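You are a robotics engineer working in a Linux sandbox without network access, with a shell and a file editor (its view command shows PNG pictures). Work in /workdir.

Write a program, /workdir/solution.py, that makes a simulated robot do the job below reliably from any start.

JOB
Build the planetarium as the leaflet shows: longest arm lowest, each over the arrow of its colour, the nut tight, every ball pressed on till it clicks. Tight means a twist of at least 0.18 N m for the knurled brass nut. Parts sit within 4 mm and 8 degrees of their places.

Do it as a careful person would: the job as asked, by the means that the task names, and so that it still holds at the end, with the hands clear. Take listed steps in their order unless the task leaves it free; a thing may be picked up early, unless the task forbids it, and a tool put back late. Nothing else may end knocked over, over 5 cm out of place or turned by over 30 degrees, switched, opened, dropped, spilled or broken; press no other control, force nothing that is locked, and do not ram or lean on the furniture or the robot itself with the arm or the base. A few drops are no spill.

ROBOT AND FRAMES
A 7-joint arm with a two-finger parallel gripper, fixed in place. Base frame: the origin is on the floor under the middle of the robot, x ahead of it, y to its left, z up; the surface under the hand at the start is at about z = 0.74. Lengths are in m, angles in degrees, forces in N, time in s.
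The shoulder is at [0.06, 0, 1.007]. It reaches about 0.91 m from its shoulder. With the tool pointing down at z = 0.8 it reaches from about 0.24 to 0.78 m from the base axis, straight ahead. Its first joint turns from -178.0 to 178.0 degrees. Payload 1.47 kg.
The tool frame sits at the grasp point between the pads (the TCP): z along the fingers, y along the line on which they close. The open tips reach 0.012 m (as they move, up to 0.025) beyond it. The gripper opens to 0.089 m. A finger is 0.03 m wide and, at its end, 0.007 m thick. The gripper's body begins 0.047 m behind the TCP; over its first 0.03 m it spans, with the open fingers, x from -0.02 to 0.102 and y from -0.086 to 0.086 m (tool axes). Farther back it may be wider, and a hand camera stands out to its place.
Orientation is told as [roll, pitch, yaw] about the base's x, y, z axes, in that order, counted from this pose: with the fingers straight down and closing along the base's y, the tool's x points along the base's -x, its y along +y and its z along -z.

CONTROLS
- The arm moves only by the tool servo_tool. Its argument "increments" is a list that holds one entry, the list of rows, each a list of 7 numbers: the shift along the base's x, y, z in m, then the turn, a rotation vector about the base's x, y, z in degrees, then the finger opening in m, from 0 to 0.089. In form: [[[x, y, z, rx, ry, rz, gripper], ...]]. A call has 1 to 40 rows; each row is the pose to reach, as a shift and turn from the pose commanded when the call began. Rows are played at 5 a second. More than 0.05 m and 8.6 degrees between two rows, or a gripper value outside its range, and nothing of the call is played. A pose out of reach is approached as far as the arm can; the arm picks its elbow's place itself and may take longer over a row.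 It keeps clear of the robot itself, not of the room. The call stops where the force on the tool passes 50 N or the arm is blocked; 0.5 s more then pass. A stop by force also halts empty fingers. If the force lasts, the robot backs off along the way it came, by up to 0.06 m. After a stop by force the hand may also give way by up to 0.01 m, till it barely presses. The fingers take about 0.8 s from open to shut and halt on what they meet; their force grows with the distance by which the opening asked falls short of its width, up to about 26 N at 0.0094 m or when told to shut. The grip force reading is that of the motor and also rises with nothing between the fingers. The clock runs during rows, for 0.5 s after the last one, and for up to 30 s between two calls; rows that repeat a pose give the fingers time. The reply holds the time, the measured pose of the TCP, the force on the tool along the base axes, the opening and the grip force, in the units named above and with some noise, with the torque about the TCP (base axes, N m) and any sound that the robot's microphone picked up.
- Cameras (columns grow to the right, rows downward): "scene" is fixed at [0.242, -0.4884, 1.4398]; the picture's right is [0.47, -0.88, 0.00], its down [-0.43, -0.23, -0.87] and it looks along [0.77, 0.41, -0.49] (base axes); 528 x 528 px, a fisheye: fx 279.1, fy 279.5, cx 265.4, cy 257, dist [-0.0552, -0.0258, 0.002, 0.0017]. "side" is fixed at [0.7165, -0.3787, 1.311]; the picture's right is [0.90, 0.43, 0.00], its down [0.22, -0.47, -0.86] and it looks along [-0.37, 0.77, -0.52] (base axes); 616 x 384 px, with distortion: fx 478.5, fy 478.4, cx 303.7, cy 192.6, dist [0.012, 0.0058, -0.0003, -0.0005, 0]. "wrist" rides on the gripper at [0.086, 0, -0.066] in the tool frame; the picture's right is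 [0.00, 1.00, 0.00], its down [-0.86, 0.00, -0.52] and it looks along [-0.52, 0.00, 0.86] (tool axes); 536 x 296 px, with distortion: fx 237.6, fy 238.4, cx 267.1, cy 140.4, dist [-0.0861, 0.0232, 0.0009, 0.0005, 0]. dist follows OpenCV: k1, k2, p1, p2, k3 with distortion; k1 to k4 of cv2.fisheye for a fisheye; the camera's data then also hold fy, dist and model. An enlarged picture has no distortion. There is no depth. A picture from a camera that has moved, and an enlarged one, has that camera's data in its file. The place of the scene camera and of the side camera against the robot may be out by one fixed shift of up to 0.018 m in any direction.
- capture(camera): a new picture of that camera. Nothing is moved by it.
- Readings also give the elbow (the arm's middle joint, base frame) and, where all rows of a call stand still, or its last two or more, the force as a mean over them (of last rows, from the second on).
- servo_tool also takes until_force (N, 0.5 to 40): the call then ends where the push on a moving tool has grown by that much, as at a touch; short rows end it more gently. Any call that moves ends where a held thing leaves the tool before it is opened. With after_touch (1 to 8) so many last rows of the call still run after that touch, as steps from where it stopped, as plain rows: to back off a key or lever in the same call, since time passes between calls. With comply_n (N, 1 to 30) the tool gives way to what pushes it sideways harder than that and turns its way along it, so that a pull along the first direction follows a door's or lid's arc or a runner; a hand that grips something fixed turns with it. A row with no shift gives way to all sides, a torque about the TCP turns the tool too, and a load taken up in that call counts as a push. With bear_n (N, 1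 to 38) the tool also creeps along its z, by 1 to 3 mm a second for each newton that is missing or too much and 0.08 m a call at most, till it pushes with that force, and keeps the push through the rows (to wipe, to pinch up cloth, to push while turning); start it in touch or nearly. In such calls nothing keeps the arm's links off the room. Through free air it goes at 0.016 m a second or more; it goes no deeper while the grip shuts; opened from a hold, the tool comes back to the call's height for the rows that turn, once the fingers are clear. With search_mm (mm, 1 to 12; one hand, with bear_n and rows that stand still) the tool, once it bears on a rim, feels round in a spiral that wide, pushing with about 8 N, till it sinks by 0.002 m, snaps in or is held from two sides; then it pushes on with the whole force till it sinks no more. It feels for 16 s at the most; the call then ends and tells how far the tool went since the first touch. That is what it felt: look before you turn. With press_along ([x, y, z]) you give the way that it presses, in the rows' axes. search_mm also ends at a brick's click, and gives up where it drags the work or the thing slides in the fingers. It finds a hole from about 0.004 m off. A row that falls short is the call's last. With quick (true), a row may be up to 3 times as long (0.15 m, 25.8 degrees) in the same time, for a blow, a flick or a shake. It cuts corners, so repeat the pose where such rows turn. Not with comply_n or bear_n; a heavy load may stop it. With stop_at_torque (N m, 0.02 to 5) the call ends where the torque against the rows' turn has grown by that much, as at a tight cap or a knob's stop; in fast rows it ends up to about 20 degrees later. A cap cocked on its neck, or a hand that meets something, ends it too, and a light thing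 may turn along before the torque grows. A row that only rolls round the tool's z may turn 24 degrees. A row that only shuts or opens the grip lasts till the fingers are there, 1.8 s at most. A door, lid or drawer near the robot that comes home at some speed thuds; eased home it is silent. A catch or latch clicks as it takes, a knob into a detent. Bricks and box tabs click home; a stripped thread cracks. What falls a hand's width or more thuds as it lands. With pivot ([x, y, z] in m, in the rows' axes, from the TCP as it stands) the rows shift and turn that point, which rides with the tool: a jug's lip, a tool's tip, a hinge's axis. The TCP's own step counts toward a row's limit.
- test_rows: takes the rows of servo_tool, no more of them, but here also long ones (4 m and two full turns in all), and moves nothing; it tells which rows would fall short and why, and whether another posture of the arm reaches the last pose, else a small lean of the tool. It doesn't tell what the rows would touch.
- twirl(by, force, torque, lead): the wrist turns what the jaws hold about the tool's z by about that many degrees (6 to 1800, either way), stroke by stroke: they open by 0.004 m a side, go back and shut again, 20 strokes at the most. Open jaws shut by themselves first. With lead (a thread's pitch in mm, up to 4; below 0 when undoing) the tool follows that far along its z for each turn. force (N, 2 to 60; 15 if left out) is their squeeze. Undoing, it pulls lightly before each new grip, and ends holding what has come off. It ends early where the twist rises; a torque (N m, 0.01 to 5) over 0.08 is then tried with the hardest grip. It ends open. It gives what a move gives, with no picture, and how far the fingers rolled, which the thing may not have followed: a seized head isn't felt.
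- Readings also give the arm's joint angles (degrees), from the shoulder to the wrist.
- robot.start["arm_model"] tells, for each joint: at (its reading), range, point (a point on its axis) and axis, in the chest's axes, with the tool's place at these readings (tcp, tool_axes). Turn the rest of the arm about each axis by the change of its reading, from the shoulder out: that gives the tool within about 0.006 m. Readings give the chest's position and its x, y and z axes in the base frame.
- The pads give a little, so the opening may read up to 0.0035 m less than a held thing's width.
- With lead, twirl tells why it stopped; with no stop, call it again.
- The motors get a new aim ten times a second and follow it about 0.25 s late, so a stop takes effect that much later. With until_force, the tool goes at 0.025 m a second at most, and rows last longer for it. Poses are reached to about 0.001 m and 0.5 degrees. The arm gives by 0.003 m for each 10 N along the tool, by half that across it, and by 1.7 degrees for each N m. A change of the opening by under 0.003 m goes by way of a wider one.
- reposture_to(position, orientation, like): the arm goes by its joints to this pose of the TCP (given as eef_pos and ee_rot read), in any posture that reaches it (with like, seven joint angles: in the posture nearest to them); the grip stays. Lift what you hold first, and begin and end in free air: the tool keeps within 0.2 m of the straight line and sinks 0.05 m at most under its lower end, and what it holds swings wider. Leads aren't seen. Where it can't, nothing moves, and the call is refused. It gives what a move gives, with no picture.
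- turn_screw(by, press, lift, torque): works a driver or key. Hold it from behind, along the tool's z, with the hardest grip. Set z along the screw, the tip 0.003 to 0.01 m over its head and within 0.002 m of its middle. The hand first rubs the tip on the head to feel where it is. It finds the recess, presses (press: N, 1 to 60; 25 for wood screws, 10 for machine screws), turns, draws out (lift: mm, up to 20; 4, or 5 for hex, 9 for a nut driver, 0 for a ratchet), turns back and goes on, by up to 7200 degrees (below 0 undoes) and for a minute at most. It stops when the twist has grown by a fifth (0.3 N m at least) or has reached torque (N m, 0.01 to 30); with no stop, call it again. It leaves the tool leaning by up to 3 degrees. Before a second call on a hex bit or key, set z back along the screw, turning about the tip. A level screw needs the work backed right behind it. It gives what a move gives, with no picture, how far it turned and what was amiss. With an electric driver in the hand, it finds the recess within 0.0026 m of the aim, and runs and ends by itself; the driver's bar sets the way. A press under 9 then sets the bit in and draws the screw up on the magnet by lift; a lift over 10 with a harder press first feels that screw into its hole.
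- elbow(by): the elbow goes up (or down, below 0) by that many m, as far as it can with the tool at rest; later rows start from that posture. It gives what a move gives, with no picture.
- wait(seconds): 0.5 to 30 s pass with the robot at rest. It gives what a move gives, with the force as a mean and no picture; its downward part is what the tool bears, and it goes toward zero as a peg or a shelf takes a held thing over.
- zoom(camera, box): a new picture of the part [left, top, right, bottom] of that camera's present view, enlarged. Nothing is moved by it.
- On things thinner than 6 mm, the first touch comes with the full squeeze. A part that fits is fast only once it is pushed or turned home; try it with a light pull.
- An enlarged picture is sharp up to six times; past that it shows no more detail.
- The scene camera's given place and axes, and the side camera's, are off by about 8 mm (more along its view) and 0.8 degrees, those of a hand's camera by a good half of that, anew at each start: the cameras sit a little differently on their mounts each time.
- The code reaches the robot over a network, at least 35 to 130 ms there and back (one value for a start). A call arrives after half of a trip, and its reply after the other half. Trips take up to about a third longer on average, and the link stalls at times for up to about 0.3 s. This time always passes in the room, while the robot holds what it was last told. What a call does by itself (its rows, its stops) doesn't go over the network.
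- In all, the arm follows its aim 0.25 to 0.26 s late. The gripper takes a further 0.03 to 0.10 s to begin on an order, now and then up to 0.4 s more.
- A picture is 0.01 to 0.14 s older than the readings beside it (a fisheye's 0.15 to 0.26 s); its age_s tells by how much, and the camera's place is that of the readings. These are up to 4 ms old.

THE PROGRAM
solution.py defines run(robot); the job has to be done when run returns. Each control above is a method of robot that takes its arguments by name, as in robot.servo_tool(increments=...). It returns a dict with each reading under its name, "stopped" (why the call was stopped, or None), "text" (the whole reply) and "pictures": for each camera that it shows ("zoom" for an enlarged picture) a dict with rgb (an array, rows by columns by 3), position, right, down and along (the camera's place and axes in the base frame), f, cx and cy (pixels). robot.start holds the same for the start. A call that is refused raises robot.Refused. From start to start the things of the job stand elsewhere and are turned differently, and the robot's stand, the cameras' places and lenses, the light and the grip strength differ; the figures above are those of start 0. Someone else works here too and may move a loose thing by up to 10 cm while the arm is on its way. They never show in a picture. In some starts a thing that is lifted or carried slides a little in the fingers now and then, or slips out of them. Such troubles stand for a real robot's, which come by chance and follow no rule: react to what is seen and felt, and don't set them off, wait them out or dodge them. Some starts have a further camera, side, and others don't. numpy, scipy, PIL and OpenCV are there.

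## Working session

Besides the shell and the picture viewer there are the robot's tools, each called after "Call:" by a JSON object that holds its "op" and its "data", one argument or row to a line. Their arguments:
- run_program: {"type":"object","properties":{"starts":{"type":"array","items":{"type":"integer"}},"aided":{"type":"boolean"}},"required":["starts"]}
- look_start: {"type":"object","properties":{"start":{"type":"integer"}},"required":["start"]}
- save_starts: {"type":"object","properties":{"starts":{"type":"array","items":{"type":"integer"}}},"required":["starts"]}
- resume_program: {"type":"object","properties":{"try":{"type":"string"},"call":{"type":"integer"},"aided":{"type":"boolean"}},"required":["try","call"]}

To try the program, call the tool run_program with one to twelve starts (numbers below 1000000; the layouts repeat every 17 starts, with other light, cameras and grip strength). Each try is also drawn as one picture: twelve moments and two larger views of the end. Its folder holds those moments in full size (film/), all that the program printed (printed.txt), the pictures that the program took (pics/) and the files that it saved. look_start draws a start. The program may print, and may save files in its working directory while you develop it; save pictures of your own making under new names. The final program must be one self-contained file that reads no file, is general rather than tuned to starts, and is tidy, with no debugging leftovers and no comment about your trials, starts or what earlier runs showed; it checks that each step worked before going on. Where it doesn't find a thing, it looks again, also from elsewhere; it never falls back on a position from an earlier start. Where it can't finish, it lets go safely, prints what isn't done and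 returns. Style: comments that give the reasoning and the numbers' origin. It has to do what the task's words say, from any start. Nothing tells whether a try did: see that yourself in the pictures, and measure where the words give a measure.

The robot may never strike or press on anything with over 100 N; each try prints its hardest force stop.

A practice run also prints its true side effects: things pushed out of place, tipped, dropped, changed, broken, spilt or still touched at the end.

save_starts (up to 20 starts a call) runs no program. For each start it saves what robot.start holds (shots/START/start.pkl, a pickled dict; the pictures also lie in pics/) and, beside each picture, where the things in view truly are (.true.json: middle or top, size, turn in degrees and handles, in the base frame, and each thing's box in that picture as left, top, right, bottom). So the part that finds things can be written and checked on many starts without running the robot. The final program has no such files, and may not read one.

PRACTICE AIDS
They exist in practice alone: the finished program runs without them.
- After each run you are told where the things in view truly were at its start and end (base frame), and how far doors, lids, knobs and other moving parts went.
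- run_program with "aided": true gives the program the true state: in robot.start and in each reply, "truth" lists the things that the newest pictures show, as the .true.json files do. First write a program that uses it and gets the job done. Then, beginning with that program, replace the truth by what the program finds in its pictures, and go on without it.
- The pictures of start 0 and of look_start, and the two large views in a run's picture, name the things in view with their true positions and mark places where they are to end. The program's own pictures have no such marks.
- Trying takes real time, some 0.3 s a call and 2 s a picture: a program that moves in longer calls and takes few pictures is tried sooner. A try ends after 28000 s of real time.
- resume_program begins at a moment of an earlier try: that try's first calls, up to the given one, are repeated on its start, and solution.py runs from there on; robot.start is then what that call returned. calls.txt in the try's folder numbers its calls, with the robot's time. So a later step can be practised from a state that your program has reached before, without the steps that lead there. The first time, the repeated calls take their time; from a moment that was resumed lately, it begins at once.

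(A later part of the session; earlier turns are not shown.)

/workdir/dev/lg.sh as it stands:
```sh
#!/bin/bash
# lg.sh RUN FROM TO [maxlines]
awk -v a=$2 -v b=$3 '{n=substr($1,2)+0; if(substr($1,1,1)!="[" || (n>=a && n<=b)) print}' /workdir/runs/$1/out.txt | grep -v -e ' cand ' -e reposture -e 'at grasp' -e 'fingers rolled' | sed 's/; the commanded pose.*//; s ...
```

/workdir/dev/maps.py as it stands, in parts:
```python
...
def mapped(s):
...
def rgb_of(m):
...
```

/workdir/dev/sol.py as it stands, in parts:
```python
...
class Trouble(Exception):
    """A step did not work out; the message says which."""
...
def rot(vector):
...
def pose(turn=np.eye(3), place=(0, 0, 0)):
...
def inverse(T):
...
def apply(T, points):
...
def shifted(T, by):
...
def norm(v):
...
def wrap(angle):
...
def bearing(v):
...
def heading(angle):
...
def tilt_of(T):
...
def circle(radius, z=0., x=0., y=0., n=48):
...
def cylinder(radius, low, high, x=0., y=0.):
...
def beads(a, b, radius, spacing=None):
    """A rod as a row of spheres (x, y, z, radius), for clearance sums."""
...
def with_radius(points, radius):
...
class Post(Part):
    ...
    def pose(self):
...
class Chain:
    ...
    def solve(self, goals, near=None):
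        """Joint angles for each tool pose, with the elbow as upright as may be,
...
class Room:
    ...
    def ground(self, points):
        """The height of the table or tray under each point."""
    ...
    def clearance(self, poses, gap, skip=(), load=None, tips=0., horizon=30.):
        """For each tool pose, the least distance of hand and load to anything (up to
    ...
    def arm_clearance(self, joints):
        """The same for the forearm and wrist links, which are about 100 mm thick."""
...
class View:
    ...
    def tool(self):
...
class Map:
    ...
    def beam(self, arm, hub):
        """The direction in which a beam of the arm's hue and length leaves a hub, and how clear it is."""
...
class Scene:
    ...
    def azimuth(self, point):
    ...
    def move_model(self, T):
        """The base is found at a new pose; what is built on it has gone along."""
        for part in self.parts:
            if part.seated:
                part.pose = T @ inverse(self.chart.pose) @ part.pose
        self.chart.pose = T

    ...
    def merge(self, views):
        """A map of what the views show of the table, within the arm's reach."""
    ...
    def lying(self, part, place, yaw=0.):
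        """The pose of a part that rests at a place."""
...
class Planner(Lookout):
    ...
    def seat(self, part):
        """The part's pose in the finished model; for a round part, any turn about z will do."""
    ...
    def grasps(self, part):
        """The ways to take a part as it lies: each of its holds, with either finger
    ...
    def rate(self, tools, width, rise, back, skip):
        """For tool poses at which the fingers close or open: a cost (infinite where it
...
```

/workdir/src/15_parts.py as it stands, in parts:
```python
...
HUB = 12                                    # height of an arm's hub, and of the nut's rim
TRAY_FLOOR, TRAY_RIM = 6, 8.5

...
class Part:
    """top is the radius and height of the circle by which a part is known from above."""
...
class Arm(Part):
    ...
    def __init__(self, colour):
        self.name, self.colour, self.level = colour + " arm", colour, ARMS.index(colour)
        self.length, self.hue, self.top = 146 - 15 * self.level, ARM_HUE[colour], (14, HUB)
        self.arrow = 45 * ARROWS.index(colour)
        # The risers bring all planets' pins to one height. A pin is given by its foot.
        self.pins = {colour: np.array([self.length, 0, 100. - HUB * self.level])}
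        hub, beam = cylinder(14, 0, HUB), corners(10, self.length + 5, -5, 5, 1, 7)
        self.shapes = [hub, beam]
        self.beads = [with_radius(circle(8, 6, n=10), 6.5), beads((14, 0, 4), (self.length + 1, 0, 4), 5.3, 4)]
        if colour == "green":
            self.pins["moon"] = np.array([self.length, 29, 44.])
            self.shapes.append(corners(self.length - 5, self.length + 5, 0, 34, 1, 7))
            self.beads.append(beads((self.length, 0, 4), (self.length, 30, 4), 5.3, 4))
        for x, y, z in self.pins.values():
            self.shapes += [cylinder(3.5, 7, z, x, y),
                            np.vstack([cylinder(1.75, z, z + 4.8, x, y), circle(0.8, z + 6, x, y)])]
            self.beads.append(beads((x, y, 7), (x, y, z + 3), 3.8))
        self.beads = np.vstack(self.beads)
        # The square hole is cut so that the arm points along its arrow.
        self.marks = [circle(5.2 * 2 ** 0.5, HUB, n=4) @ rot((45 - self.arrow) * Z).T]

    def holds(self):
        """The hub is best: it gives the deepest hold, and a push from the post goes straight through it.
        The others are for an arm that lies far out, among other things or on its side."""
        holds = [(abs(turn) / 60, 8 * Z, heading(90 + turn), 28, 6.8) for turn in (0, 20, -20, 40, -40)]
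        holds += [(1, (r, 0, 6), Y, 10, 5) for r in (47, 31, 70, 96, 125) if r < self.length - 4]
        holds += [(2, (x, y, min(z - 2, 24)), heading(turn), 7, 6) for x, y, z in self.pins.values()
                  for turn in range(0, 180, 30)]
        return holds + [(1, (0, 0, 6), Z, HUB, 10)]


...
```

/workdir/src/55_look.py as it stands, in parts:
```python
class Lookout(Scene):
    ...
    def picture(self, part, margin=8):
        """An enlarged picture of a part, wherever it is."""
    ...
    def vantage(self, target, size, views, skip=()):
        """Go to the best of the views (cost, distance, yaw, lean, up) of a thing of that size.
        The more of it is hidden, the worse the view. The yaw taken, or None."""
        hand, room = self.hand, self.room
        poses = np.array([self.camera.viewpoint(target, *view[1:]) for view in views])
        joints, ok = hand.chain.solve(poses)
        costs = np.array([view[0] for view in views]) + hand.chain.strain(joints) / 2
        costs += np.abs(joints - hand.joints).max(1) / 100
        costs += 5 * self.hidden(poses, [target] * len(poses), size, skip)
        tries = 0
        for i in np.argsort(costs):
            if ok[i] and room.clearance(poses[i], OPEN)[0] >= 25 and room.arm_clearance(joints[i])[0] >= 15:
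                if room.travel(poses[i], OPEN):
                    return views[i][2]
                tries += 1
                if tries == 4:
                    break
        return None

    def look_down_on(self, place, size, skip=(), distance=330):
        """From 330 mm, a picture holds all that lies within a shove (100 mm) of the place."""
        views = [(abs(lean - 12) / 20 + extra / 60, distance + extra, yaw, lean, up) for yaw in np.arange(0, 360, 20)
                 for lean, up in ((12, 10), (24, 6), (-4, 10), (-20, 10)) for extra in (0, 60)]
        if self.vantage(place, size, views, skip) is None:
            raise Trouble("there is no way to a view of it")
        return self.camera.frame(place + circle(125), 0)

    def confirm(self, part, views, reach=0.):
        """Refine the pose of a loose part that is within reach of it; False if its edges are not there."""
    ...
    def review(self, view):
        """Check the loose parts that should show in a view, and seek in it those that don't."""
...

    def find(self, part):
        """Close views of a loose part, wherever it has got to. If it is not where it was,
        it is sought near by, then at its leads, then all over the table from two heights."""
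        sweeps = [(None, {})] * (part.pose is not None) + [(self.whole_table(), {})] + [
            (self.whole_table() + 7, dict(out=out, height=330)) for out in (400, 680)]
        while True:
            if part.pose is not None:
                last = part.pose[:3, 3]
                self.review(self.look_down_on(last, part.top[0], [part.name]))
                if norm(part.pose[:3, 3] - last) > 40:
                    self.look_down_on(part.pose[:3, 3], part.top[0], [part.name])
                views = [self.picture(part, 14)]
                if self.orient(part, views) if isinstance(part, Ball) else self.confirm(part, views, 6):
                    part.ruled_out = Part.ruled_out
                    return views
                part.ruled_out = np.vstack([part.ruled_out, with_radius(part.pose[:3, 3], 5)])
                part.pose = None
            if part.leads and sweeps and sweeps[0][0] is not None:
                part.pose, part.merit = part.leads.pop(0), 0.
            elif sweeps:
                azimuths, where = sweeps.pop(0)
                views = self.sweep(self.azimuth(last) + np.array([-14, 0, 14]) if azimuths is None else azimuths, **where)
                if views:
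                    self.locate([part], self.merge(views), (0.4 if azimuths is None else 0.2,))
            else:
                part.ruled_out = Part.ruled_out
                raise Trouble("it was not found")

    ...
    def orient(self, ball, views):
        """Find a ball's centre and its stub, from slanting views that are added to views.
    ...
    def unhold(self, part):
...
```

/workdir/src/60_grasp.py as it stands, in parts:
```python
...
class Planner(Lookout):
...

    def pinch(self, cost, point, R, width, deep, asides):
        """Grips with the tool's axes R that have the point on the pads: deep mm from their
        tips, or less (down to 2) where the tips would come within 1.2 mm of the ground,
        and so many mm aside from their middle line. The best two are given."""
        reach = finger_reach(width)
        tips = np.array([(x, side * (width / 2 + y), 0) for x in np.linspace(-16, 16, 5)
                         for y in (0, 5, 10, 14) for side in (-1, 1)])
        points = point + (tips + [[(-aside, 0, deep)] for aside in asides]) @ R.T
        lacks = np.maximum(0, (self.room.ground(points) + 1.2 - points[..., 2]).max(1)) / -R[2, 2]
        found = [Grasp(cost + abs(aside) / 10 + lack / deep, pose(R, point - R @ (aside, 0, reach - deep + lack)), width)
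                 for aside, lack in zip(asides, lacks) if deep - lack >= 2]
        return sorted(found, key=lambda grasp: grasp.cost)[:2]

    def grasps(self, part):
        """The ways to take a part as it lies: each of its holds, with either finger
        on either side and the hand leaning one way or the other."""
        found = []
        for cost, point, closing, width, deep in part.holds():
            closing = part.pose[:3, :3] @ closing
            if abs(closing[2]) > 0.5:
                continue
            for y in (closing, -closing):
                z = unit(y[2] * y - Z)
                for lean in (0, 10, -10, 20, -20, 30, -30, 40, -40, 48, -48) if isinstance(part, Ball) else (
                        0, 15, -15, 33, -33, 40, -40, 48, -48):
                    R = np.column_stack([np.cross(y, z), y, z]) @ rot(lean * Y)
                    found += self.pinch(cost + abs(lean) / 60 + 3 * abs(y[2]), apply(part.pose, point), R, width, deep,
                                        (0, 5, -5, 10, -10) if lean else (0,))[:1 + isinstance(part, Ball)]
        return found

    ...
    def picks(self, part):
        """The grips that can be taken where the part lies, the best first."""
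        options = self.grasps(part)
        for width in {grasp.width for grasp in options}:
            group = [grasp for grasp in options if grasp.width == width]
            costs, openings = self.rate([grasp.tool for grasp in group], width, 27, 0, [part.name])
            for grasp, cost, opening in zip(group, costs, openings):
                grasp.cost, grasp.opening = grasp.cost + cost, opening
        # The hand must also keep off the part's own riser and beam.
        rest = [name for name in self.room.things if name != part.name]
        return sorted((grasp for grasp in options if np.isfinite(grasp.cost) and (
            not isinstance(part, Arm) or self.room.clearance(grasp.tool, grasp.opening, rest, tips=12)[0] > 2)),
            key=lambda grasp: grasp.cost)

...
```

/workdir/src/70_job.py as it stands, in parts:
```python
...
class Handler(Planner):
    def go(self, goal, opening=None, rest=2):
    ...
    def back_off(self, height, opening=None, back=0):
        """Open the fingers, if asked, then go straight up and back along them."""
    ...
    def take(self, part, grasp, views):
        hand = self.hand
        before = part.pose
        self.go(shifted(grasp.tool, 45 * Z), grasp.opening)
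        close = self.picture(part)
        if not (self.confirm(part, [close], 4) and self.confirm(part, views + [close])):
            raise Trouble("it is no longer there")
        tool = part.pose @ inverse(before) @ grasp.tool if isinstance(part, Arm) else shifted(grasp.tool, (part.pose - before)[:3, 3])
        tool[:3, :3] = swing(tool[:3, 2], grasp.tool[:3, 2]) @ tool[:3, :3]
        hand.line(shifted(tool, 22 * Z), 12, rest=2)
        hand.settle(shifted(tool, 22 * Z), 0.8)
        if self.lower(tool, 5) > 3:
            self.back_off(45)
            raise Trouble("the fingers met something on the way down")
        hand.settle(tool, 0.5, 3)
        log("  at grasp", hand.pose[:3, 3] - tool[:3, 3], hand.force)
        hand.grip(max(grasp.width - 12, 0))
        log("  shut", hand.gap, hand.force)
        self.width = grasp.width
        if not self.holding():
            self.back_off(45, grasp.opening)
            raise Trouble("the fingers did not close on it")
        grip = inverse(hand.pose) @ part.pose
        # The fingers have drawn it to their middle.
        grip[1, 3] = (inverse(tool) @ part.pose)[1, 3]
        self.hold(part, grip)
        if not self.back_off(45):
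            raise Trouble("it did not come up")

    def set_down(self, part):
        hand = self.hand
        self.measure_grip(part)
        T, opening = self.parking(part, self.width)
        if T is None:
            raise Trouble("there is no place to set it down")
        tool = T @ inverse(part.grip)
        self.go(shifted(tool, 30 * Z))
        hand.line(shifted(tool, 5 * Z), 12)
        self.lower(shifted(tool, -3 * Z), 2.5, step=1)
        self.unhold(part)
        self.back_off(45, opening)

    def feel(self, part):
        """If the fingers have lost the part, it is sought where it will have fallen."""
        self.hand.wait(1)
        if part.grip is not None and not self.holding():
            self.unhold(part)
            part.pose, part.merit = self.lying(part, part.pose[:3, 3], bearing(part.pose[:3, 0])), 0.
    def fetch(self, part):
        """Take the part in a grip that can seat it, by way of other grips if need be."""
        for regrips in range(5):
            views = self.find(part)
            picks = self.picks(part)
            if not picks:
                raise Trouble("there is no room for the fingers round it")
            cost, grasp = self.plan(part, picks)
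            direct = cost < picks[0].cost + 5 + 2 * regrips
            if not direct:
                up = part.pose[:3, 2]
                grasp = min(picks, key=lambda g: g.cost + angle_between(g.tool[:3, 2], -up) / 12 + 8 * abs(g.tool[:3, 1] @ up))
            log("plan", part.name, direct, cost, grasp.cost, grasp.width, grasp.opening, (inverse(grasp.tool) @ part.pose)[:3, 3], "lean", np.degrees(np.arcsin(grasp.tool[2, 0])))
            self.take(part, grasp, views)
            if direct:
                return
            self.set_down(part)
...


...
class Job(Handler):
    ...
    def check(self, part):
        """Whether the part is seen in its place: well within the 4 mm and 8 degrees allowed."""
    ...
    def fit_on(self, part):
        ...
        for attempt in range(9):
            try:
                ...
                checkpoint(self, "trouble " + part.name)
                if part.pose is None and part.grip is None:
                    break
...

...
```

```bash
cd /workdir/dev; cat > t.py <<'EOF'
from maps import *
import sol,glob
sol.log=lambda *a:None
sc=mapped(64); room=sc.room; sh=sc.hand.chain.shoulder
print('base',norm((sc.chart.pose[:3,3]-sh)[:2]))
for p in sc.arms.values():
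    if p.colour!='brown': p.pose=sc.seat(p); p.seated=True
p=sc.arms['brown']; print(p.pose[:3,3],wrap(bearing(p.pose[:3,0])-sc.azimuth(p.pose[:3,3])),sc.room.ground(p.pose[:3,3]))
G=sc.grasps(p); q,ok=sc.hand.chain.solve([g.tool for g in G]); q2,ok2=sc.hand.chain.solve([shifted(g.tool,42*Z) for g in G])
print(len(G),ok.sum(),ok2.sum())
out=[]
for g,a,b,qq in zip(G,ok,ok2,q):
    w=g.tool[:3,3]-310*g.tool[:3,2]
    out.append((norm(w-sh),g.width,a,b,np.degrees(np.arcsin(g.tool[2,0])),norm((g.tool[:3,3]-sh)[:2]),room.clearance(g.tool,g.width,[p.name],tips=12)[0],room.arm_clearance(qq)[0],*qq))
for o in sorted(out)[:8]: print(np.round(o,1))
im=rgb_of(sc.merge(sc.views))[::-1]; cv2.imwrite('../v/a.png',cv2.resize(im,None,fx=.6,fy=.6,interpolation=cv2.INTER_AREA))
print(sc.hand.chain.points.round(), sc.hand.chain.tool[:3,3])
EOF
python3 t.py
```

```text
base 598.6820032735702
[585.21 680.74 739.85] -76.9732452548318 740.1455263967372
204 4 4
[ 640.     7.     1.     1.   -48.   859.7  -23.7   86.4   50.    82.3   -0.    36.7  -38.3   17.6 -133.2]
[640.    7.    1.    1.   48.  859.7  13.3  86.4  50.   82.3  -0.   36.7 -38.2  17.6  46.8]
[642.    7.    1.    1.  -48.  859.8 -21.2  88.   49.2  82.7   0.   35.6  39.5  19.  131. ]
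[642.    7.    1.    1.   48.  859.8  13.3  88.   49.1  82.7   0.   35.5  39.5  19.  -48.9]
[ 670.9    7.     0.     0.   -40.   862.    -4.8    9.7   50.9   94.     6.7   28.   -24.9   36.7 -152.4]
[670.9   7.    0.    0.   40.  862.   14.    9.3  50.9  94.    6.9  28.  -25.1  36.7  27.6]
[672.5   7.    0.    0.  -40.  862.1  -4.8   2.1  48.6  94.9 -11.7  28.   31.5  38.2 150. ]
[672.5   7.    0.    0.   40.  862.1  14.    1.8  48.6  94.9 -11.9  28.   31.7  38.2 -30. ]
[[  60.    0. 1007.]
 [  60.    0. 1007.]
 [ 102.  194. 1223.]
 [ 143.  165. 1240.]
 [ 396.  -70. 1300.]
 [ 396.  -70. 1300.]
 [ 445. -128. 1203.]] [ 444.9 -128.3 1053.5]
```

View /workdir/v/a.png

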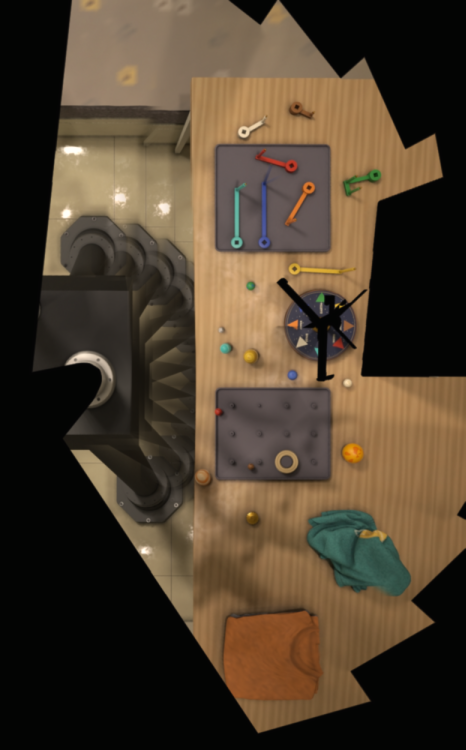

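```bash
cd /workdir; python3 - <<'EOF'
def sub(f,a,b,n=1):
    s=open(f).read(); assert s.count(a)>=1,(f,a); open(f,'w').write(s.replace(a,b,n))
g='src/60_grasp.py'
sub(g,"def pinch(self, cost, point, R, width, deep, asides):","def pinch(self, cost, point, R, width, deep, asides, floor):")
sub(g,"would come within 1.2 mm of the ground,\n        and so","would come within 1.2 mm of the ground\n        or the floor given, and so")
sub(g,"(self.room.ground(points) + 1.2 - points[..., 2])","(np.maximum(self.room.ground(points), floor) + 1.2 - points[..., 2])")
sub(g,'''            for y in (closing, -closing):
''','''            # On the riser of an upright arm, the tips stay over the beam.
            floor = part.pose[2, 3] + 9.3 if width == RISER and tilt_of(part.pose) < 20 else 0
            for y in (closing, -closing):
''')
sub(g,"(0, 5, -5, 10, -10) if lean else (0,))[:1 + isinstance(part, Ball)]","(0, 5, -5, 10, -10) if lean else (0,), floor)[:1 + isinstance(part, Ball)]")
sub(g,"rest, tips=12)[0] > 2)","rest, tips=12)[0] > 0.8)")
sub('src/15_parts.py',"heading(turn), 7, 6) for x, y, z","heading(turn), RISER, 6) for x, y, z")
sub('src/15_parts.py',"cylinder(3.5, 7, z, x, y)","cylinder(RISER / 2, 7, z, x, y)")
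sub('src/15_parts.py',"TRAY_FLOOR, TRAY_RIM = 6, 8.5","RISER = 7                                   # thickness of the rod that carries a pin\nTRAY_FLOOR, TRAY_RIM = 6, 8.5")
j='src/70_job.py'
sub(j,"direct = cost < picks[0].cost + 5 + 2 * regrips","direct = cost < picks[0].cost + 8 + 3 * regrips")
sub(j,"self.go(shifted(grasp.tool, 45 * Z), grasp.opening)","self.go(shifted(grasp.tool, 42 * Z), grasp.opening)")
sub(j,"self.back_off(45","self.back_off(42",9)
sub(j,'''            self.unhold(part)
            part.pose, part.merit = self.lying(part, part.pose[:3, 3], bearing(part.pose[:3, 0])), 0.
''','''            self.unhold(part)
            place = part.pose[:3, 3]
            if norm((place - self.seat(part)[:3, 3])[:2]) < 4:      # it may have dropped into its place
                self.back_off(30, self.width + 8)
                if not isinstance(part, (Ball, Nut)) and self.check(part):
                    return
            part.pose, part.merit = self.lying(part, place, bearing(part.pose[:3, 0])), 0.
''')
sub(j,"if part.pose is None and part.grip is None:","if part.seated:\n                    return\n                if part.pose is None and part.grip is None:")
l='src/55_look.py'
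s=open(l).read()
a=s.index("            if part.pose is not None:\n                last"); b=s.index("                part.ruled_out = np.vstack")
s=s[:a]+'''            if part.pose is not None:
                last = part.pose[:3, 3]
                views = self.inspect(part)
                if views:
                    part.ruled_out = Part.ruled_out
                    return views
'''+s[b:]
s=s.replace('''    def find(self, part):''','''    def inspect(self, part):
        """Close views of a part that is at or near its supposed place, or None."""
        last = part.pose[:3, 3]
        view = self.look_down_on(last, part.top[0], [part.name])
        if view is None:
            return None
        self.review(view)
        if norm(part.pose[:3, 3] - last) > 40:
            self.look_down_on(part.pose[:3, 3], part.top[0], [part.name])
        views = [self.picture(part, 14)]
        seen = self.orient(part, views) if isinstance(part, Ball) else self.confirm(part, views, 6)
        return views if seen else None

    def find(self, part):''')
s=s.replace('''            raise Trouble("there is no way to a view of it")
''','''            return None
''')
open(l,'w').write(s)
EOF
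python3 build.py; cd dev;  python3 plan0.py 64
```

```text
== 64 bluA regrasp(0.0 w28; inf) | teaA 5.3 w28 l33 | yelA regrasp(1.1 w10; 8.3) | oraA 2.5 w28 l15 | redA 2.5 w28 l15 | greA regrasp(2.6 w7; 9.9) | whiA 3.2 w28 l15 | broA NOPICK r860 | 70s
```

```bash
cd /workdir/dev; cat > t.py <<'EOF'
from maps import *
import sol,glob
sol.log=lambda *a:None
sc=mapped(64); room=sc.room; sh=sc.hand.chain.shoulder
for p in sc.arms.values():
    if p.colour!='brown': p.pose=sc.seat(p); p.seated=True
p=sc.arms['brown']
rest=[n for n in room.things if n!=p.name]
G=sc.grasps(p); q,ok=sc.hand.chain.solve([g.tool for g in G]); q2,ok2=sc.hand.chain.solve([shifted(g.tool,42*Z) for g in G])
print(len(G),ok.sum(),ok2.sum())
for g,a,b,qq in zip(G,ok,ok2,q):
    if a: print(g.cost,(inverse(g.tool)@p.pose)[:3,3],sc.rate([g.tool],g.width,27,0,[p.name]),room.clearance(g.tool,21,rest,tips=12),room.clearance(g.tool,21,[p.name],tips=12))
for lean in (40,48,52):
  for turn in range(0,180,30):
    y=p.pose[:3,:3]@heading(turn); z=-Z; R=np.column_stack([np.cross(y,z),y,z])@rot(lean*Y)
    print(lean,turn,len(sc.pinch(0,apply(p.pose,(41,0,14)),R,7,6,(0,5,-5,10,-10),p.pose[2,3]+9.3)),end=' | ')
EOF
python3 t.py
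```

```text
132 0 0
40 0 0 | 40 30 0 | 40 60 0 | 40 90 0 | 40 120 0 | 40 150 0 | 48 0 0 | 48 30 0 | 48 60 0 | 48 90 0 | 48 120 0 | 48 150 0 | 52 0 0 | 52 30 0 | 52 60 0 | 52 90 0 | 52 120 0 | 52 150 0 | 
```

```bash
cd /workdir; python3 - <<'EOF'
def sub(f,a,b,n=1):
    s=open(f).read(); assert s.count(a)>=1,(f,a); open(f,'w').write(s.replace(a,b,n))
sub('src/60_grasp.py',"part.pose[2, 3] + 9.3","part.pose[2, 3] + 7.5")
sub('src/15_parts.py',"self.beads = [with_radius(circle(8, 6, n=10), 6.5), beads((14, 0, 4), (self.length + 1, 0, 4), 5.3, 4)]",
"self.beads = [with_radius(circle(8, 6, n=10), 6.5)]\n        self.beads += [beads((14, y, 4), (self.length + 3, y, 4), 3.5, 5) for y in (-2, 2)]")
sub('src/15_parts.py',"min(z - 2, 24)","min(z - 1, 24)")
EOF
python3 build.py; cd dev;  python3 t.py | head -8
```

```text
204 4 4
4.3441437514632 [-21.15 -41.    32.02] (array([0.82]), array([21.])) [1.04] [20.05]
4.3441437514632 [21.15 41.   32.02] (array([inf]), array([0.])) [-14.33] [-14.33]
4.343186968023467 [34.86 35.51 16.78] (array([inf]), array([0.])) [-16.83] [-16.83]
4.343186968023467 [-34.86 -35.51  16.78] (array([0.86]), array([21.])) [1.67] [20.05]
40 0 0 | 40 30 0 | 40 60 0 | 40 90 0 | 40 120 0 | 40 150 0 | 48 0 0 | 48 30 0 | 48 60 0 | 48 90 0 | 48 120 0 | 48 150 0 | 52 0 0 | 52 30 0 | 52 60 0 | 52 90 0 | 52 120 0 | 52 150 0 | 
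```

Call:
{"op": "run_program", "data": {
  "starts": [28,31,32,33,43,64]
}}

```text
start 28: the program ran to its end; ended at 525 s after 474 calls; force stops 0; side effects: none; picture: runs/019_start28/film.png
truly, at the start (base frame, m): star chart base middle [0.534, -0.095, 0.809], turned -120.0 degrees; blue planet arm middle [0.447, 0.168, 0.799], turned -56.0 degrees; teal planet arm middle [0.634, 0.153, 0.787], turned 100.0 degrees; yellow planet arm middle [0.55, 0.137, 0.787], turned 90.0 degrees; flat planet ring middle [0.457, -0.468, 0.758], turned -90.0 degrees; orange planet arm middle [0.278, -0.037, 0.775], turned 100.0 degrees; red planet arm middle [0.247, 0.218, 0.769], turned -96.0 degrees; green planet arm middle [0.592, 0.323, 0.765], turned 123.0 degrees; white planet arm middle [0.419, 0.299, 0.763], turned 10.0 degrees; brown planet arm middle [0.511, 0.418, 0.751], turned 33.0 degrees; blue planet middle [0.535, -0.541, 0.754], turned -177.0 degrees; teal planet middle [0.333, -0.48, 0.76], turned -160.0 degrees; yellow planet middle [0.266, -0.201, 0.757], turned 1.0 degrees; orange planet middle [0.315, -0.554, 0.76], turned 175.0 degrees; red planet middle [0.604, -0.404, 0.75], turned -32.0 degrees; green planet middle [0.247, -0.499, 0.752], turned 174.0 degrees
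truly, at the end (base frame, m): star chart base middle [0.534, -0.095, 0.809], turned -120.0 degrees; blue planet arm middle [0.553, -0.162, 0.826], turned -74.0 degrees; teal planet arm middle [0.565, -0.041, 0.832], turned 60.0 degrees; yellow planet arm middle [0.48, -0.11, 0.837], turned -165.0 degrees; flat planet ring middle [0.457, -0.468, 0.758], turned -90.0 degrees; orange planet arm middle [0.326, -0.082, 0.75], turned 119.0 degrees; red planet arm middle [0.247, 0.218, 0.769], turned -96.0 degrees; green planet arm middle [0.592, 0.323, 0.765], turned 123.0 degrees; white planet arm middle [0.419, 0.299, 0.763], turned 10.0 degrees; brown planet arm middle [0.511, 0.418, 0.751], turned 33.0 degrees; blue planet middle [0.535, -0.541, 0.754], turned -177.0 degrees; teal planet middle [0.333, -0.48, 0.76], turned -160.0 degrees; yellow planet middle [0.266, -0.201, 0.757], turned 1.0 degrees; orange planet middle [0.315, -0.554, 0.76], turned 175.0 degrees; red planet middle [0.604, -0.404, 0.75], turned -32.0 degrees; green planet middle [0.247, -0.499, 0.752], turned 174.0 degrees
orange arm: the hand did not get there
orange arm: it is no longer there
orange arm: it is no longer there
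orange arm: it was not found
Stopped, as the orange arm could not be fitted. Not fitted: orange arm, red arm, green arm, white arm, brown arm, nut, sun, red planet, green planet, white planet, brown planet, moon, blue planet, teal planet, yellow planet, orange planet, ring

start 31: the program ran to its end; ended at 1297 s after 689 calls; force stops 0; side effects: none; picture: runs/019_start31/film.png
truly, at the start (base frame, m): star chart base middle [0.333, 0.329, 0.809], turned 122.0 degrees; blue planet arm middle [0.022, 0.397, 0.793], turned 137.0 degrees; teal planet arm middle [0.044, 0.474, 0.793], turned 151.0 degrees; yellow planet arm middle [0.507, 0.411, 0.781], turned -64.0 degrees; flat planet ring middle [0.646, 0.073, 0.758], turned -45.0 degrees; orange planet arm middle [0.381, 0.58, 0.775], turned 103.0 degrees; red planet arm middle [0.096, 0.547, 0.775], turned 126.0 degrees; green planet arm middle [0.169, 0.644, 0.771], turned -45.0 degrees; white planet arm middle [0.018, 0.689, 0.757], turned 90.0 degrees; brown planet arm middle [0.208, 0.441, 0.757], turned -134.0 degrees; blue planet middle [0.363, 0.109, 0.751], turned 46.0 degrees; teal planet middle [0.442, 0.247, 0.754], turned -39.0 degrees; yellow planet middle [0.693, 0.154, 0.763], turned -34.0 degrees; orange planet middle [0.701, 0.015, 0.76], turned -94.0 degrees; red planet middle [0.668, -0.041, 0.75], turned -140.0 degrees; green planet middle [0.31, 0.142, 0.752], turned 172.0 degrees
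truly, at the end (base frame, m): star chart base middle [0.331, 0.308, 0.809], turned 122.0 degrees; blue planet arm middle [0.264, 0.324, 0.827], turned 167.0 degrees; teal planet arm middle [0.363, 0.257, 0.833], turned -58.0 degrees; yellow planet arm middle [0.343, 0.361, 0.839], turned 77.0 degrees; flat planet ring middle [0.646, 0.073, 0.758], turned -45.0 degrees; orange planet arm middle [0.291, 0.284, 0.845], turned -149.0 degrees; red planet arm middle [0.368, 0.299, 0.851], turned -14.0 degrees; green planet arm middle [0.306, 0.329, 0.859], turned 122.0 degrees; white planet arm middle [0.326, 0.285, 0.863], turned -103.0 degrees; brown planet arm middle [0.344, 0.316, 0.869], turned 32.0 degrees; blue planet middle [0.363, 0.109, 0.751], turned 46.0 degrees; teal planet middle [0.442, 0.247, 0.754], turned -39.0 degrees; yellow planet middle [0.629, 0.141, 0.762], turned -107.0 degrees; orange planet middle [0.701, 0.015, 0.76], turned -94.0 degrees; red planet middle [0.414, 0.288, 0.884], turned -34.0 degrees; green planet middle [0.293, 0.368, 0.886], turned 51.0 degrees
blue arm: it stuck on the post
blue arm: the base had moved
blue arm: it stuck on the post
orange arm: it did not stay in its place
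orange arm: it is no longer there
orange arm: the base had moved
orange arm: there is no place to set it down
orange arm: it stuck on the post
orange arm: it did not stay in its place
~~~~^^^^^^^^^^^^^^^^^^
  File "solution.py", line 1472, in confirm
    T = snap(part, part.pose, views[-1], reach) if reach else part.pose
        ~~~~^^^^^^^^^^^^^^^^^^^^^^^^^^^^^^^^^^^
  File "solution.py", line 829, in snap
    points, normals = view.outline(part, inverse(view.eye) @ T)
                      ~~~~~~~~~~~~^^^^^^^^^^^^^^^^^^^^^^^^^^^^^
  File "solution.py", line 753, in outline
    for solid in part.solids(inverse(C)[:3, 3]):
                 ~~~~~~~~~~~^^^^^^^^^^^^^^^^^^^
  File "solution.py", line 286, in solids
    return [limb] + self.shapes * self.oriented
                    ~~~~~~~~~~~~^~~~~~~~~~~~~~~
TypeError: can't multiply sequence by non-int of type 'numpy.bool'

start 32: the program ran to its end; ended at 383 s after 205 calls; force stops 0; side effects: pl jupiter arm is still touched; picture: runs/019_start32/film.png
truly, at the start (base frame, m): star chart base middle [0.526, 0.038, 0.809], turned -89.0 degrees; blue planet arm middle [0.361, 0.066, 0.793], turned -117.0 degrees; teal planet arm middle [0.413, 0.289, 0.793], turned 137.0 degrees; yellow planet arm middle [0.675, 0.246, 0.781], turned 97.0 degrees; flat planet ring middle [0.509, -0.305, 0.758], turned -90.0 degrees; orange planet arm middle [0.544, 0.175, 0.775], turned -170.0 degrees; red planet arm middle [0.695, 0.459, 0.769], turned -34.0 degrees; green planet arm middle [0.547, 0.431, 0.771], turned 177.0 degrees; white planet arm middle [0.36, 0.428, 0.763], turned -59.0 degrees; brown planet arm middle [0.405, 0.589, 0.751], turned 56.0 degrees; blue planet middle [0.465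, -0.044, 0.751], turned -5.0 degrees; teal planet middle [0.319, -0.375, 0.754], turned -133.0 degrees; yellow planet middle [0.657, -0.036, 0.757], turned 89.0 degrees; orange planet middle [0.561, -0.098, 0.76], turned 98.0 degrees; red planet middle [0.348, -0.157, 0.754], turned 154.0 degrees; green planet middle [0.519, -0.406, 0.75], turned 13.0 degrees
truly, at the end (base frame, m): star chart base middle [0.526, 0.038, 0.809], turned -89.0 degrees; blue planet arm middle [0.577, -0.011, 0.825], turned -44.0 degrees; teal planet arm middle [0.526, 0.099, 0.835], turned 91.0 degrees; yellow planet arm middle [0.487, -0.002, 0.837], turned -134.0 degrees; flat planet ring middle [0.509, -0.305, 0.758], turned -90.0 degrees; orange planet arm middle [0.543, 0.174, 0.816], turned -170.0 degrees; red planet arm middle [0.695, 0.459, 0.769], turned -34.0 degrees; green planet arm middle [0.547, 0.431, 0.771], turned 177.0 degrees; white planet arm middle [0.36, 0.428, 0.763], turned -59.0 degrees; brown planet arm middle [0.405, 0.589, 0.751], turned 56.0 degrees; blue planet middle [0.465, -0.044, 0.751], turned -5.0 degrees; teal planet middle [0.319, -0.375, 0.754], turned -133.0 degrees; yellow planet middle [0.657, -0.036, 0.757], turned 89.0 degrees; orange planet middle [0.561, -0.098, 0.76], turned 98.0 degrees; red planet middle [0.348, -0.157, 0.754], turned 154.0 degrees; green planet middle [0.519, -0.406, 0.75], turned 13.0 degrees
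orange arm: the hand did not get there
orange arm: the hand did not get there
orange arm: the hand did not get there
orange arm: the hand did not get there
orange arm: the hand did not get there
orange arm: the hand did not get there
orange arm: the hand did not get there
orange arm: the hand did not get there
orange arm: the hand did not get there
Stopped, as the orange arm could not be fitted. Not fitted: orange arm, red arm, green arm, white arm, brown arm, nut, sun, red planet, green planet, white planet, brown planet, moon, blue planet, teal planet, yellow planet, orange planet, ring
orange arm: still in the hand, as the hand did not get there

start 33: the program ran to its end; ended at 723 s after 488 calls; force stops 0; side effects: pl venus arm on the floor; picture: runs/019_start33/film.png
truly, at the start (base frame, m): star chart base middle [0.549, 0.018, 0.809], turned 149.0 degrees; blue planet arm middle [0.506, 0.2, 0.799], turned -12.0 degrees; teal planet arm middle [0.385, 0.254, 0.793], turned 90.0 degrees; yellow planet arm middle [0.679, 0.339, 0.781], turned 63.0 degrees; flat planet ring middle [0.509, -0.355, 0.758], turned -90.0 degrees; orange planet arm middle [0.652, 0.498, 0.775], turned -6.0 degrees; red planet arm middle [0.461, 0.408, 0.775], turned -2.0 degrees; green planet arm middle [0.575, 0.386, 0.771], turned -90.0 degrees; white planet arm middle [0.294, 0.415, 0.757], turned -110.0 degrees; brown planet arm middle [0.536, 0.287, 0.757], turned -152.0 degrees; blue planet middle [0.344, -0.141, 0.754], turned -57.0 degrees; teal planet middle [0.631, -0.142, 0.754], turned 151.0 degrees; yellow planet middle [0.418, -0.444, 0.757], turned -174.0 degrees; orange planet middle [0.422, -0.277, 0.766], turned 156.0 degrees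; red planet middle [0.473, -0.276, 0.756], turned -149.0 degrees; green planet middle [0.564, -0.425, 0.752], turned -164.0 degrees
truly, at the end (base frame, m): star chart base middle [0.545, 0.017, 0.809], turned 149.0 degrees; blue planet arm middle [0.479, 0.001, 0.827], turned -166.0 degrees; teal planet arm middle [0.598, -0.014, 0.833], turned -31.0 degrees; yellow planet arm middle [0.533, 0.069, 0.839], turned 104.0 degrees; flat planet ring middle [0.509, -0.355, 0.758], turned -90.0 degrees; orange planet arm middle [0.522, -0.022, 0.845], turned -121.0 degrees; red planet arm middle [0.583, 0.027, 0.851], turned 14.0 degrees; green planet arm middle [0.513, 0.025, 0.858], turned 149.0 degrees; white planet arm middle [0.127, 0.41, 0.017], turned 27.0 degrees; brown planet arm middle [0.536, 0.287, 0.757], turned -152.0 degrees; blue planet middle [0.344, -0.141, 0.754], turned -57.0 degrees; teal planet middle [0.631, -0.142, 0.754], turned 151.0 degrees; yellow planet middle [0.418, -0.444, 0.757], turned -174.0 degrees; orange planet middle [0.422, -0.277, 0.766], turned 156.0 degrees; red planet middle [0.473, -0.276, 0.756], turned -149.0 degrees; green planet middle [0.564, -0.425, 0.752], turned -164.0 degrees
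red arm: it stuck on the post
red arm: it stuck on the post
red arm: it stuck on the post
red arm: it stuck on the post
red arm: it stuck on the post
green arm: it stuck on the post
white arm: the hand did not get there
white arm: it was not found
Stopped, as the white arm could not be fitted. Not fitted: white arm, brown arm, nut, sun, red planet, green planet, white planet, brown planet, moon, blue planet, teal planet, yellow planet, orange planet, ring

start 43: the program ran to its end; ended at 1208 s after 680 calls; force stops 0; side effects: none; picture: runs/019_start43/film.png
truly, at the start (base frame, m): star chart base middle [0.58, 0.057, 0.809], turned 2.0 degrees; blue planet arm middle [0.403, 0.262, 0.799], turned 90.0 degrees; teal planet arm middle [0.645, 0.323, 0.787], turned 72.0 degrees; yellow planet arm middle [0.539, 0.247, 0.787], turned 90.0 degrees; flat planet ring middle [0.459, -0.355, 0.758], turned -90.0 degrees; orange planet arm middle [0.416, -0.003, 0.775], turned -103.0 degrees; red planet arm middle [0.331, 0.329, 0.775], turned 76.0 degrees; green planet arm middle [0.421, 0.531, 0.765], turned -126.0 degrees; white planet arm middle [0.307, 0.522, 0.757], turned -114.0 degrees; brown planet arm middle [0.339, 0.222, 0.757], turned -41.0 degrees; blue planet middle [0.601, -0.096, 0.754], turned -26.0 degrees; teal planet middle [0.363, -0.484, 0.752], turned 25.0 degrees; yellow planet middle [0.355, -0.146, 0.757], turned -148.0 degrees; orange planet middle [0.375, -0.315, 0.766], turned 156.0 degrees; red planet middle [0.255, -0.156, 0.75], turned 10.0 degrees; green planet middle [0.428, -0.138, 0.752], turned 178.0 degrees
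truly, at the end (base frame, m): star chart base middle [0.579, 0.055, 0.809], turned 1.0 degrees; blue planet arm middle [0.626, 0.104, 0.827], turned 46.0 degrees; teal planet arm middle [0.518, 0.054, 0.833], turned -179.0 degrees; yellow planet arm middle [0.617, 0.018, 0.839], turned -44.0 degrees; flat planet ring middle [0.459, -0.355, 0.758], turned -90.0 degrees; orange planet arm middle [0.578, 0.101, 0.845], turned 91.0 degrees; red planet arm middle [0.552, 0.028, 0.851], turned -134.0 degrees; green planet arm middle [0.609, 0.065, 0.859], turned 1.0 degrees; white planet arm middle [0.562, 0.071, 0.863], turned 136.0 degrees; brown planet arm middle [0.579, 0.039, 0.869], turned -89.0 degrees; blue planet middle [0.601, -0.096, 0.754], turned -26.0 degrees; teal planet middle [0.363, -0.484, 0.752], turned 25.0 degrees; yellow planet middle [0.355, -0.146, 0.757], turned -148.0 degrees; orange planet middle [0.375, -0.315, 0.766], turned 156.0 degrees; red planet middle [0.518, -0.006, 0.884], turned -170.0 degrees; green planet middle [0.649, 0.056, 0.886], turned -122.0 degrees
blue arm: the star chart was not found
blue arm: the star chart was not found
blue arm: the star chart was not found
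blue arm: the base had moved
green arm: it stuck on the post
green arm: it stuck on the post
green arm: it stuck on the post
red planet: the base had moved
white planet: there is no room for the fingers round it
  x, share = match_edges(part, views, lambda x, view: seen[view] @ nudged(T, x, axes), sigma, slack, others)
               ~~~~~~~~~~~^^^^^^^^^^^^^^^^^^^^^^^^^^^^^^^^^^^^^^^^^^^^^^^^^^^^^^^^^^^^^^^^^^^^^^^^^^^^^^^^^^^^
  File "solution.py", line 857, in match_edges
    points, normals = view.outline(part, C)
                      ~~~~~~~~~~~~^^^^^^^^^
  File "solution.py", line 753, in outline
    for solid in part.solids(inverse(C)[:3, 3]):
                 ~~~~~~~~~~~^^^^^^^^^^^^^^^^^^^
  File "solution.py", line 286, in solids
    return [limb] + self.shapes * self.oriented
                    ~~~~~~~~~~~~^~~~~~~~~~~~~~~
TypeError: can't multiply sequence by non-int of type 'numpy.bool'

start 64: the program ran to its end; ended at 820 s after 488 calls; force stops 0; side effects: none; picture: runs/019_start64/film.png
truly, at the start (base frame, m): star chart base middle [0.643, 0.136, 0.809], turned 88.0 degrees; blue planet arm middle [0.503, 0.412, 0.799], turned 90.0 degrees; teal planet arm middle [0.435, 0.404, 0.793], turned 90.0 degrees; yellow planet arm middle [0.633, 0.274, 0.781], turned -3.0 degrees; flat planet ring middle [0.559, -0.205, 0.758], turned -90.0 degrees; orange planet arm middle [0.59, 0.438, 0.781], turned -121.0 degrees; red planet arm middle [0.533, 0.543, 0.775], turned 164.0 degrees; green planet arm middle [0.754, 0.495, 0.765], turned -167.0 degrees; white planet arm middle [0.473, 0.631, 0.757], turned 30.0 degrees; brown planet arm middle [0.599, 0.674, 0.751], turned -25.0 degrees; blue planet middle [0.574,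 0.011, 0.754], turned 4.0 degrees; teal planet middle [0.409, 0.078, 0.754], turned 160.0 degrees; yellow planet middle [0.471, 0.058, 0.757], turned 65.0 degrees; orange planet middle [0.353, -0.247, 0.76], turned -40.0 degrees; red planet middle [0.392, -0.082, 0.756], turned -173.0 degrees; green planet middle [0.47, 0.234, 0.752], turned -59.0 degrees
truly, at the end (base frame, m): star chart base middle [0.641, 0.134, 0.809], turned 88.0 degrees; blue planet arm middle [0.594, 0.184, 0.827], turned 134.0 degrees; teal planet arm middle [0.64, 0.074, 0.833], turned -91.0 degrees; yellow planet arm middle [0.68, 0.171, 0.839], turned 43.0 degrees; flat planet ring middle [0.559, -0.205, 0.758], turned -90.0 degrees; orange planet arm middle [0.596, 0.136, 0.845], turned 178.0 degrees; red planet arm middle [0.668, 0.106, 0.851], turned -47.0 degrees; green planet arm middle [0.632, 0.167, 0.858], turned 88.0 degrees; white planet arm middle [0.624, 0.119, 0.864], turned -137.0 degrees; brown planet arm middle [0.443, 0.387, 0.757], turned 39.0 degrees; blue planet middle [0.574, 0.011, 0.754], turned 4.0 degrees; teal planet middle [0.409, 0.078, 0.754], turned 160.0 degrees; yellow planet middle [0.471, 0.058, 0.757], turned 65.0 degrees; orange planet middle [0.353, -0.247, 0.76], turned -40.0 degrees; red planet middle [0.392, -0.082, 0.756], turned -173.0 degrees; green planet middle [0.47, 0.234, 0.752], turned -59.0 degrees
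yellow arm: the hand did not get there
brown arm: it stuck on the post
brown arm: it stuck on the post
brown arm: it stuck on the post
brown arm: it stuck on the post
brown arm: it is not seen in the hand
brown arm: it is not seen in the hand
brown arm: it stuck on the post
brown arm: it is not seen in the hand
brown arm: it is not seen in the hand
Stopped, as the brown arm could not be fitted. Not fitted: brown arm, nut, sun, red planet, green planet, white planet, brown planet, moon, blue planet, teal planet, yellow planet, orange planet, ring
```

```bash
cd /workdir; sed -i 's/return \[limb\] + self.shapes \* self.oriented/return [limb] + self.shapes if self.oriented else [limb]/' src/15_parts.py; for s in 31 33 43 64; do echo "== $s"; grep -n "stuck" runs/019_start$s/out.txt | cut -d: -f2- | cut -c1-22 | paste -sd' '; done; bash dev/lg.sh 019_start31 80 125 50 190
```

```text
== 31
[106 162s] TROUBLE blu [132 198s] TROUBLE blu [309 543s] TROUBLE ora
== 33
[228 373s] TROUBLE red [239 389s] TROUBLE red [251 415s] TROUBLE red [292 504s] TROUBLE red [308 527s] TROUBLE red [354 599s] TROUBLE gre
== 43
[388 604s] TROUBLE gre [401 627s] TROUBLE gre [412 647s] TROUBLE gre
== 64
[351 555s] TROUBLE bro [367 577s] TROUBLE bro [383 597s] TROUBLE bro [420 673s] TROUBLE bro [468 769s] TROUBLE bro
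[83 77s] wood [43.56 22.93 46.75]
[83 77s] peg tray 0.87
[83 77s] [572.48 98.86 740.3] 45.03 0.83
[83 77s] plain tray 0.86
[83 77s] [157.39 518.37 740.31] 45.05 0.78
[83 77s] leaflet 0.84
[83 77s] [562.49 484.57 740.3] -45.04 [0. -0. -0.04] 0.82
[83 77s] found blue arm [71.83 349.96 739.59] 137.06 0.74
[83 77s] found teal arm [97.43 443.97 746.68] 150.63 0.79
[83 77s] found yellow arm [483.33 459.57 740.32] -64.22 0.76
[83 77s] found orange arm [391.18 535.5 740.54] 103.18 0.76
[83 77s] found red arm [117.99 515.74 747.27] 125.88 0.71
[83 77s] found green arm [140.11 659.38 746.45] -45.18 0.86
[83 77s] found white arm [18.07 665.64 740.29] 90.23 0.7
[83 77s] found ring [645.98 73.5 756.7] -0.0 0.89
[83 77s] found sun [747.11 114.3 773.99] 0.0 0.89
[83 77s] found nut [618.21 161.37 747.02] -0.0 0.92
[83 77s] found yellow planet [693. 153.99 764.61] 0.0 0.86
[83 77s] found teal planet [441.35 246.82 754.64] -0.0 0.95
[83 77s] found red planet [667.11 -41.13 750.64] 0.0 0.93
[83 77s] found blue planet [362.68 110.16 753.84] -0.0 0.84
[83 77s] found brown planet [604.85 297.01 749.71] 0.0 0.84
[83 77s] found white planet [427.23 -4.27 752.24] -0.0 0.67
[83 77s] found green planet [308.38 141.87 752.79] -0.0 0.55
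[83 77s] found moon [567.62 11.32 754.45] -0.0 0.63
[83 77s] lead moon 0.43 [826.54 -295.39 748.27]
[83 77s] lead moon 0.41 [-25.61 515.36 756.79]
[83 77s] lead white planet 0.27 [708.84 17.69 752.31]
[83 77s] lead moon 0.33 [-20.33 498.27 756.8]
[83 77s] found brown arm [218.94 452.64 746.27] -133.84 0.44
[83 77s] found orange planet [700.45 13.19 760.23] -0.0 0.26
[86 106s] review []
[87 106s] confirm blue arm 0.91 [72.27 350.21 739.12] [0.43 0.25 -0.47] [0.04 -0.09 -0.15]
[87 106s] plan blue arm True 6.4 2.64 28 36.0 [-14.37 0. 28.69] lean 33.0
[90 117s] confirm blue arm 0.96 [72.28 349.67 739.16] [0.01 -0.54 0.04] [-0. 0. 0.01]
[90 117s] confirm blue arm 0.92 [72.21 350.08 739.67] [-0.07 0.41 0.51] [0.06 -0.02 -0.02]
[92 121s] lower [-0.5 0.41 -0.35] [-0.15 0.18 -0.06]
[95 125s] shut 27.7 [0.05 -0.06 0.04]
[100 134s] grip blue arm 0.9 [-15.08 0.31 28.84] [-0.29 0.28 -0.33] [0.08 0.4 -0.19] 27.7
[101 134s] chart 1.0 [332.92 328.86 740.31] [0.09 -0.01 0.] [-0. 0. 0.05]
[102 136s] over seat [-0.22 0.18 108.07] 0.17
[103 141s] stopped in row 23: force
[103 141s] lower [0.78 -0.02 11.07] [0.3 0.8 -0.6]
[104 156s] the tool went since the first touch: [0.0046, -0.0085, -0.0014]
[104 156s] searched [341.1 319.8 812.6] [-0.36 0.42 7.46]
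[105 157s] stopped in row 2: force
[105 157s] lower [-0.1 -0.1 10.07] [-1. -0.3 1.8]
[106 162s] TROUBLE blue arm it stuck on the post
[110 166s] grip blue arm 0.93 [-15.32 0.33 29.32] [0.05 0.02 0.53] [-0.34 0.24 0.37] 27.7
[111 166s] chart 0.26 [333.2 328.72 740.31] [0.28 -0.14 0.] [-0. 0. 0.87]
```

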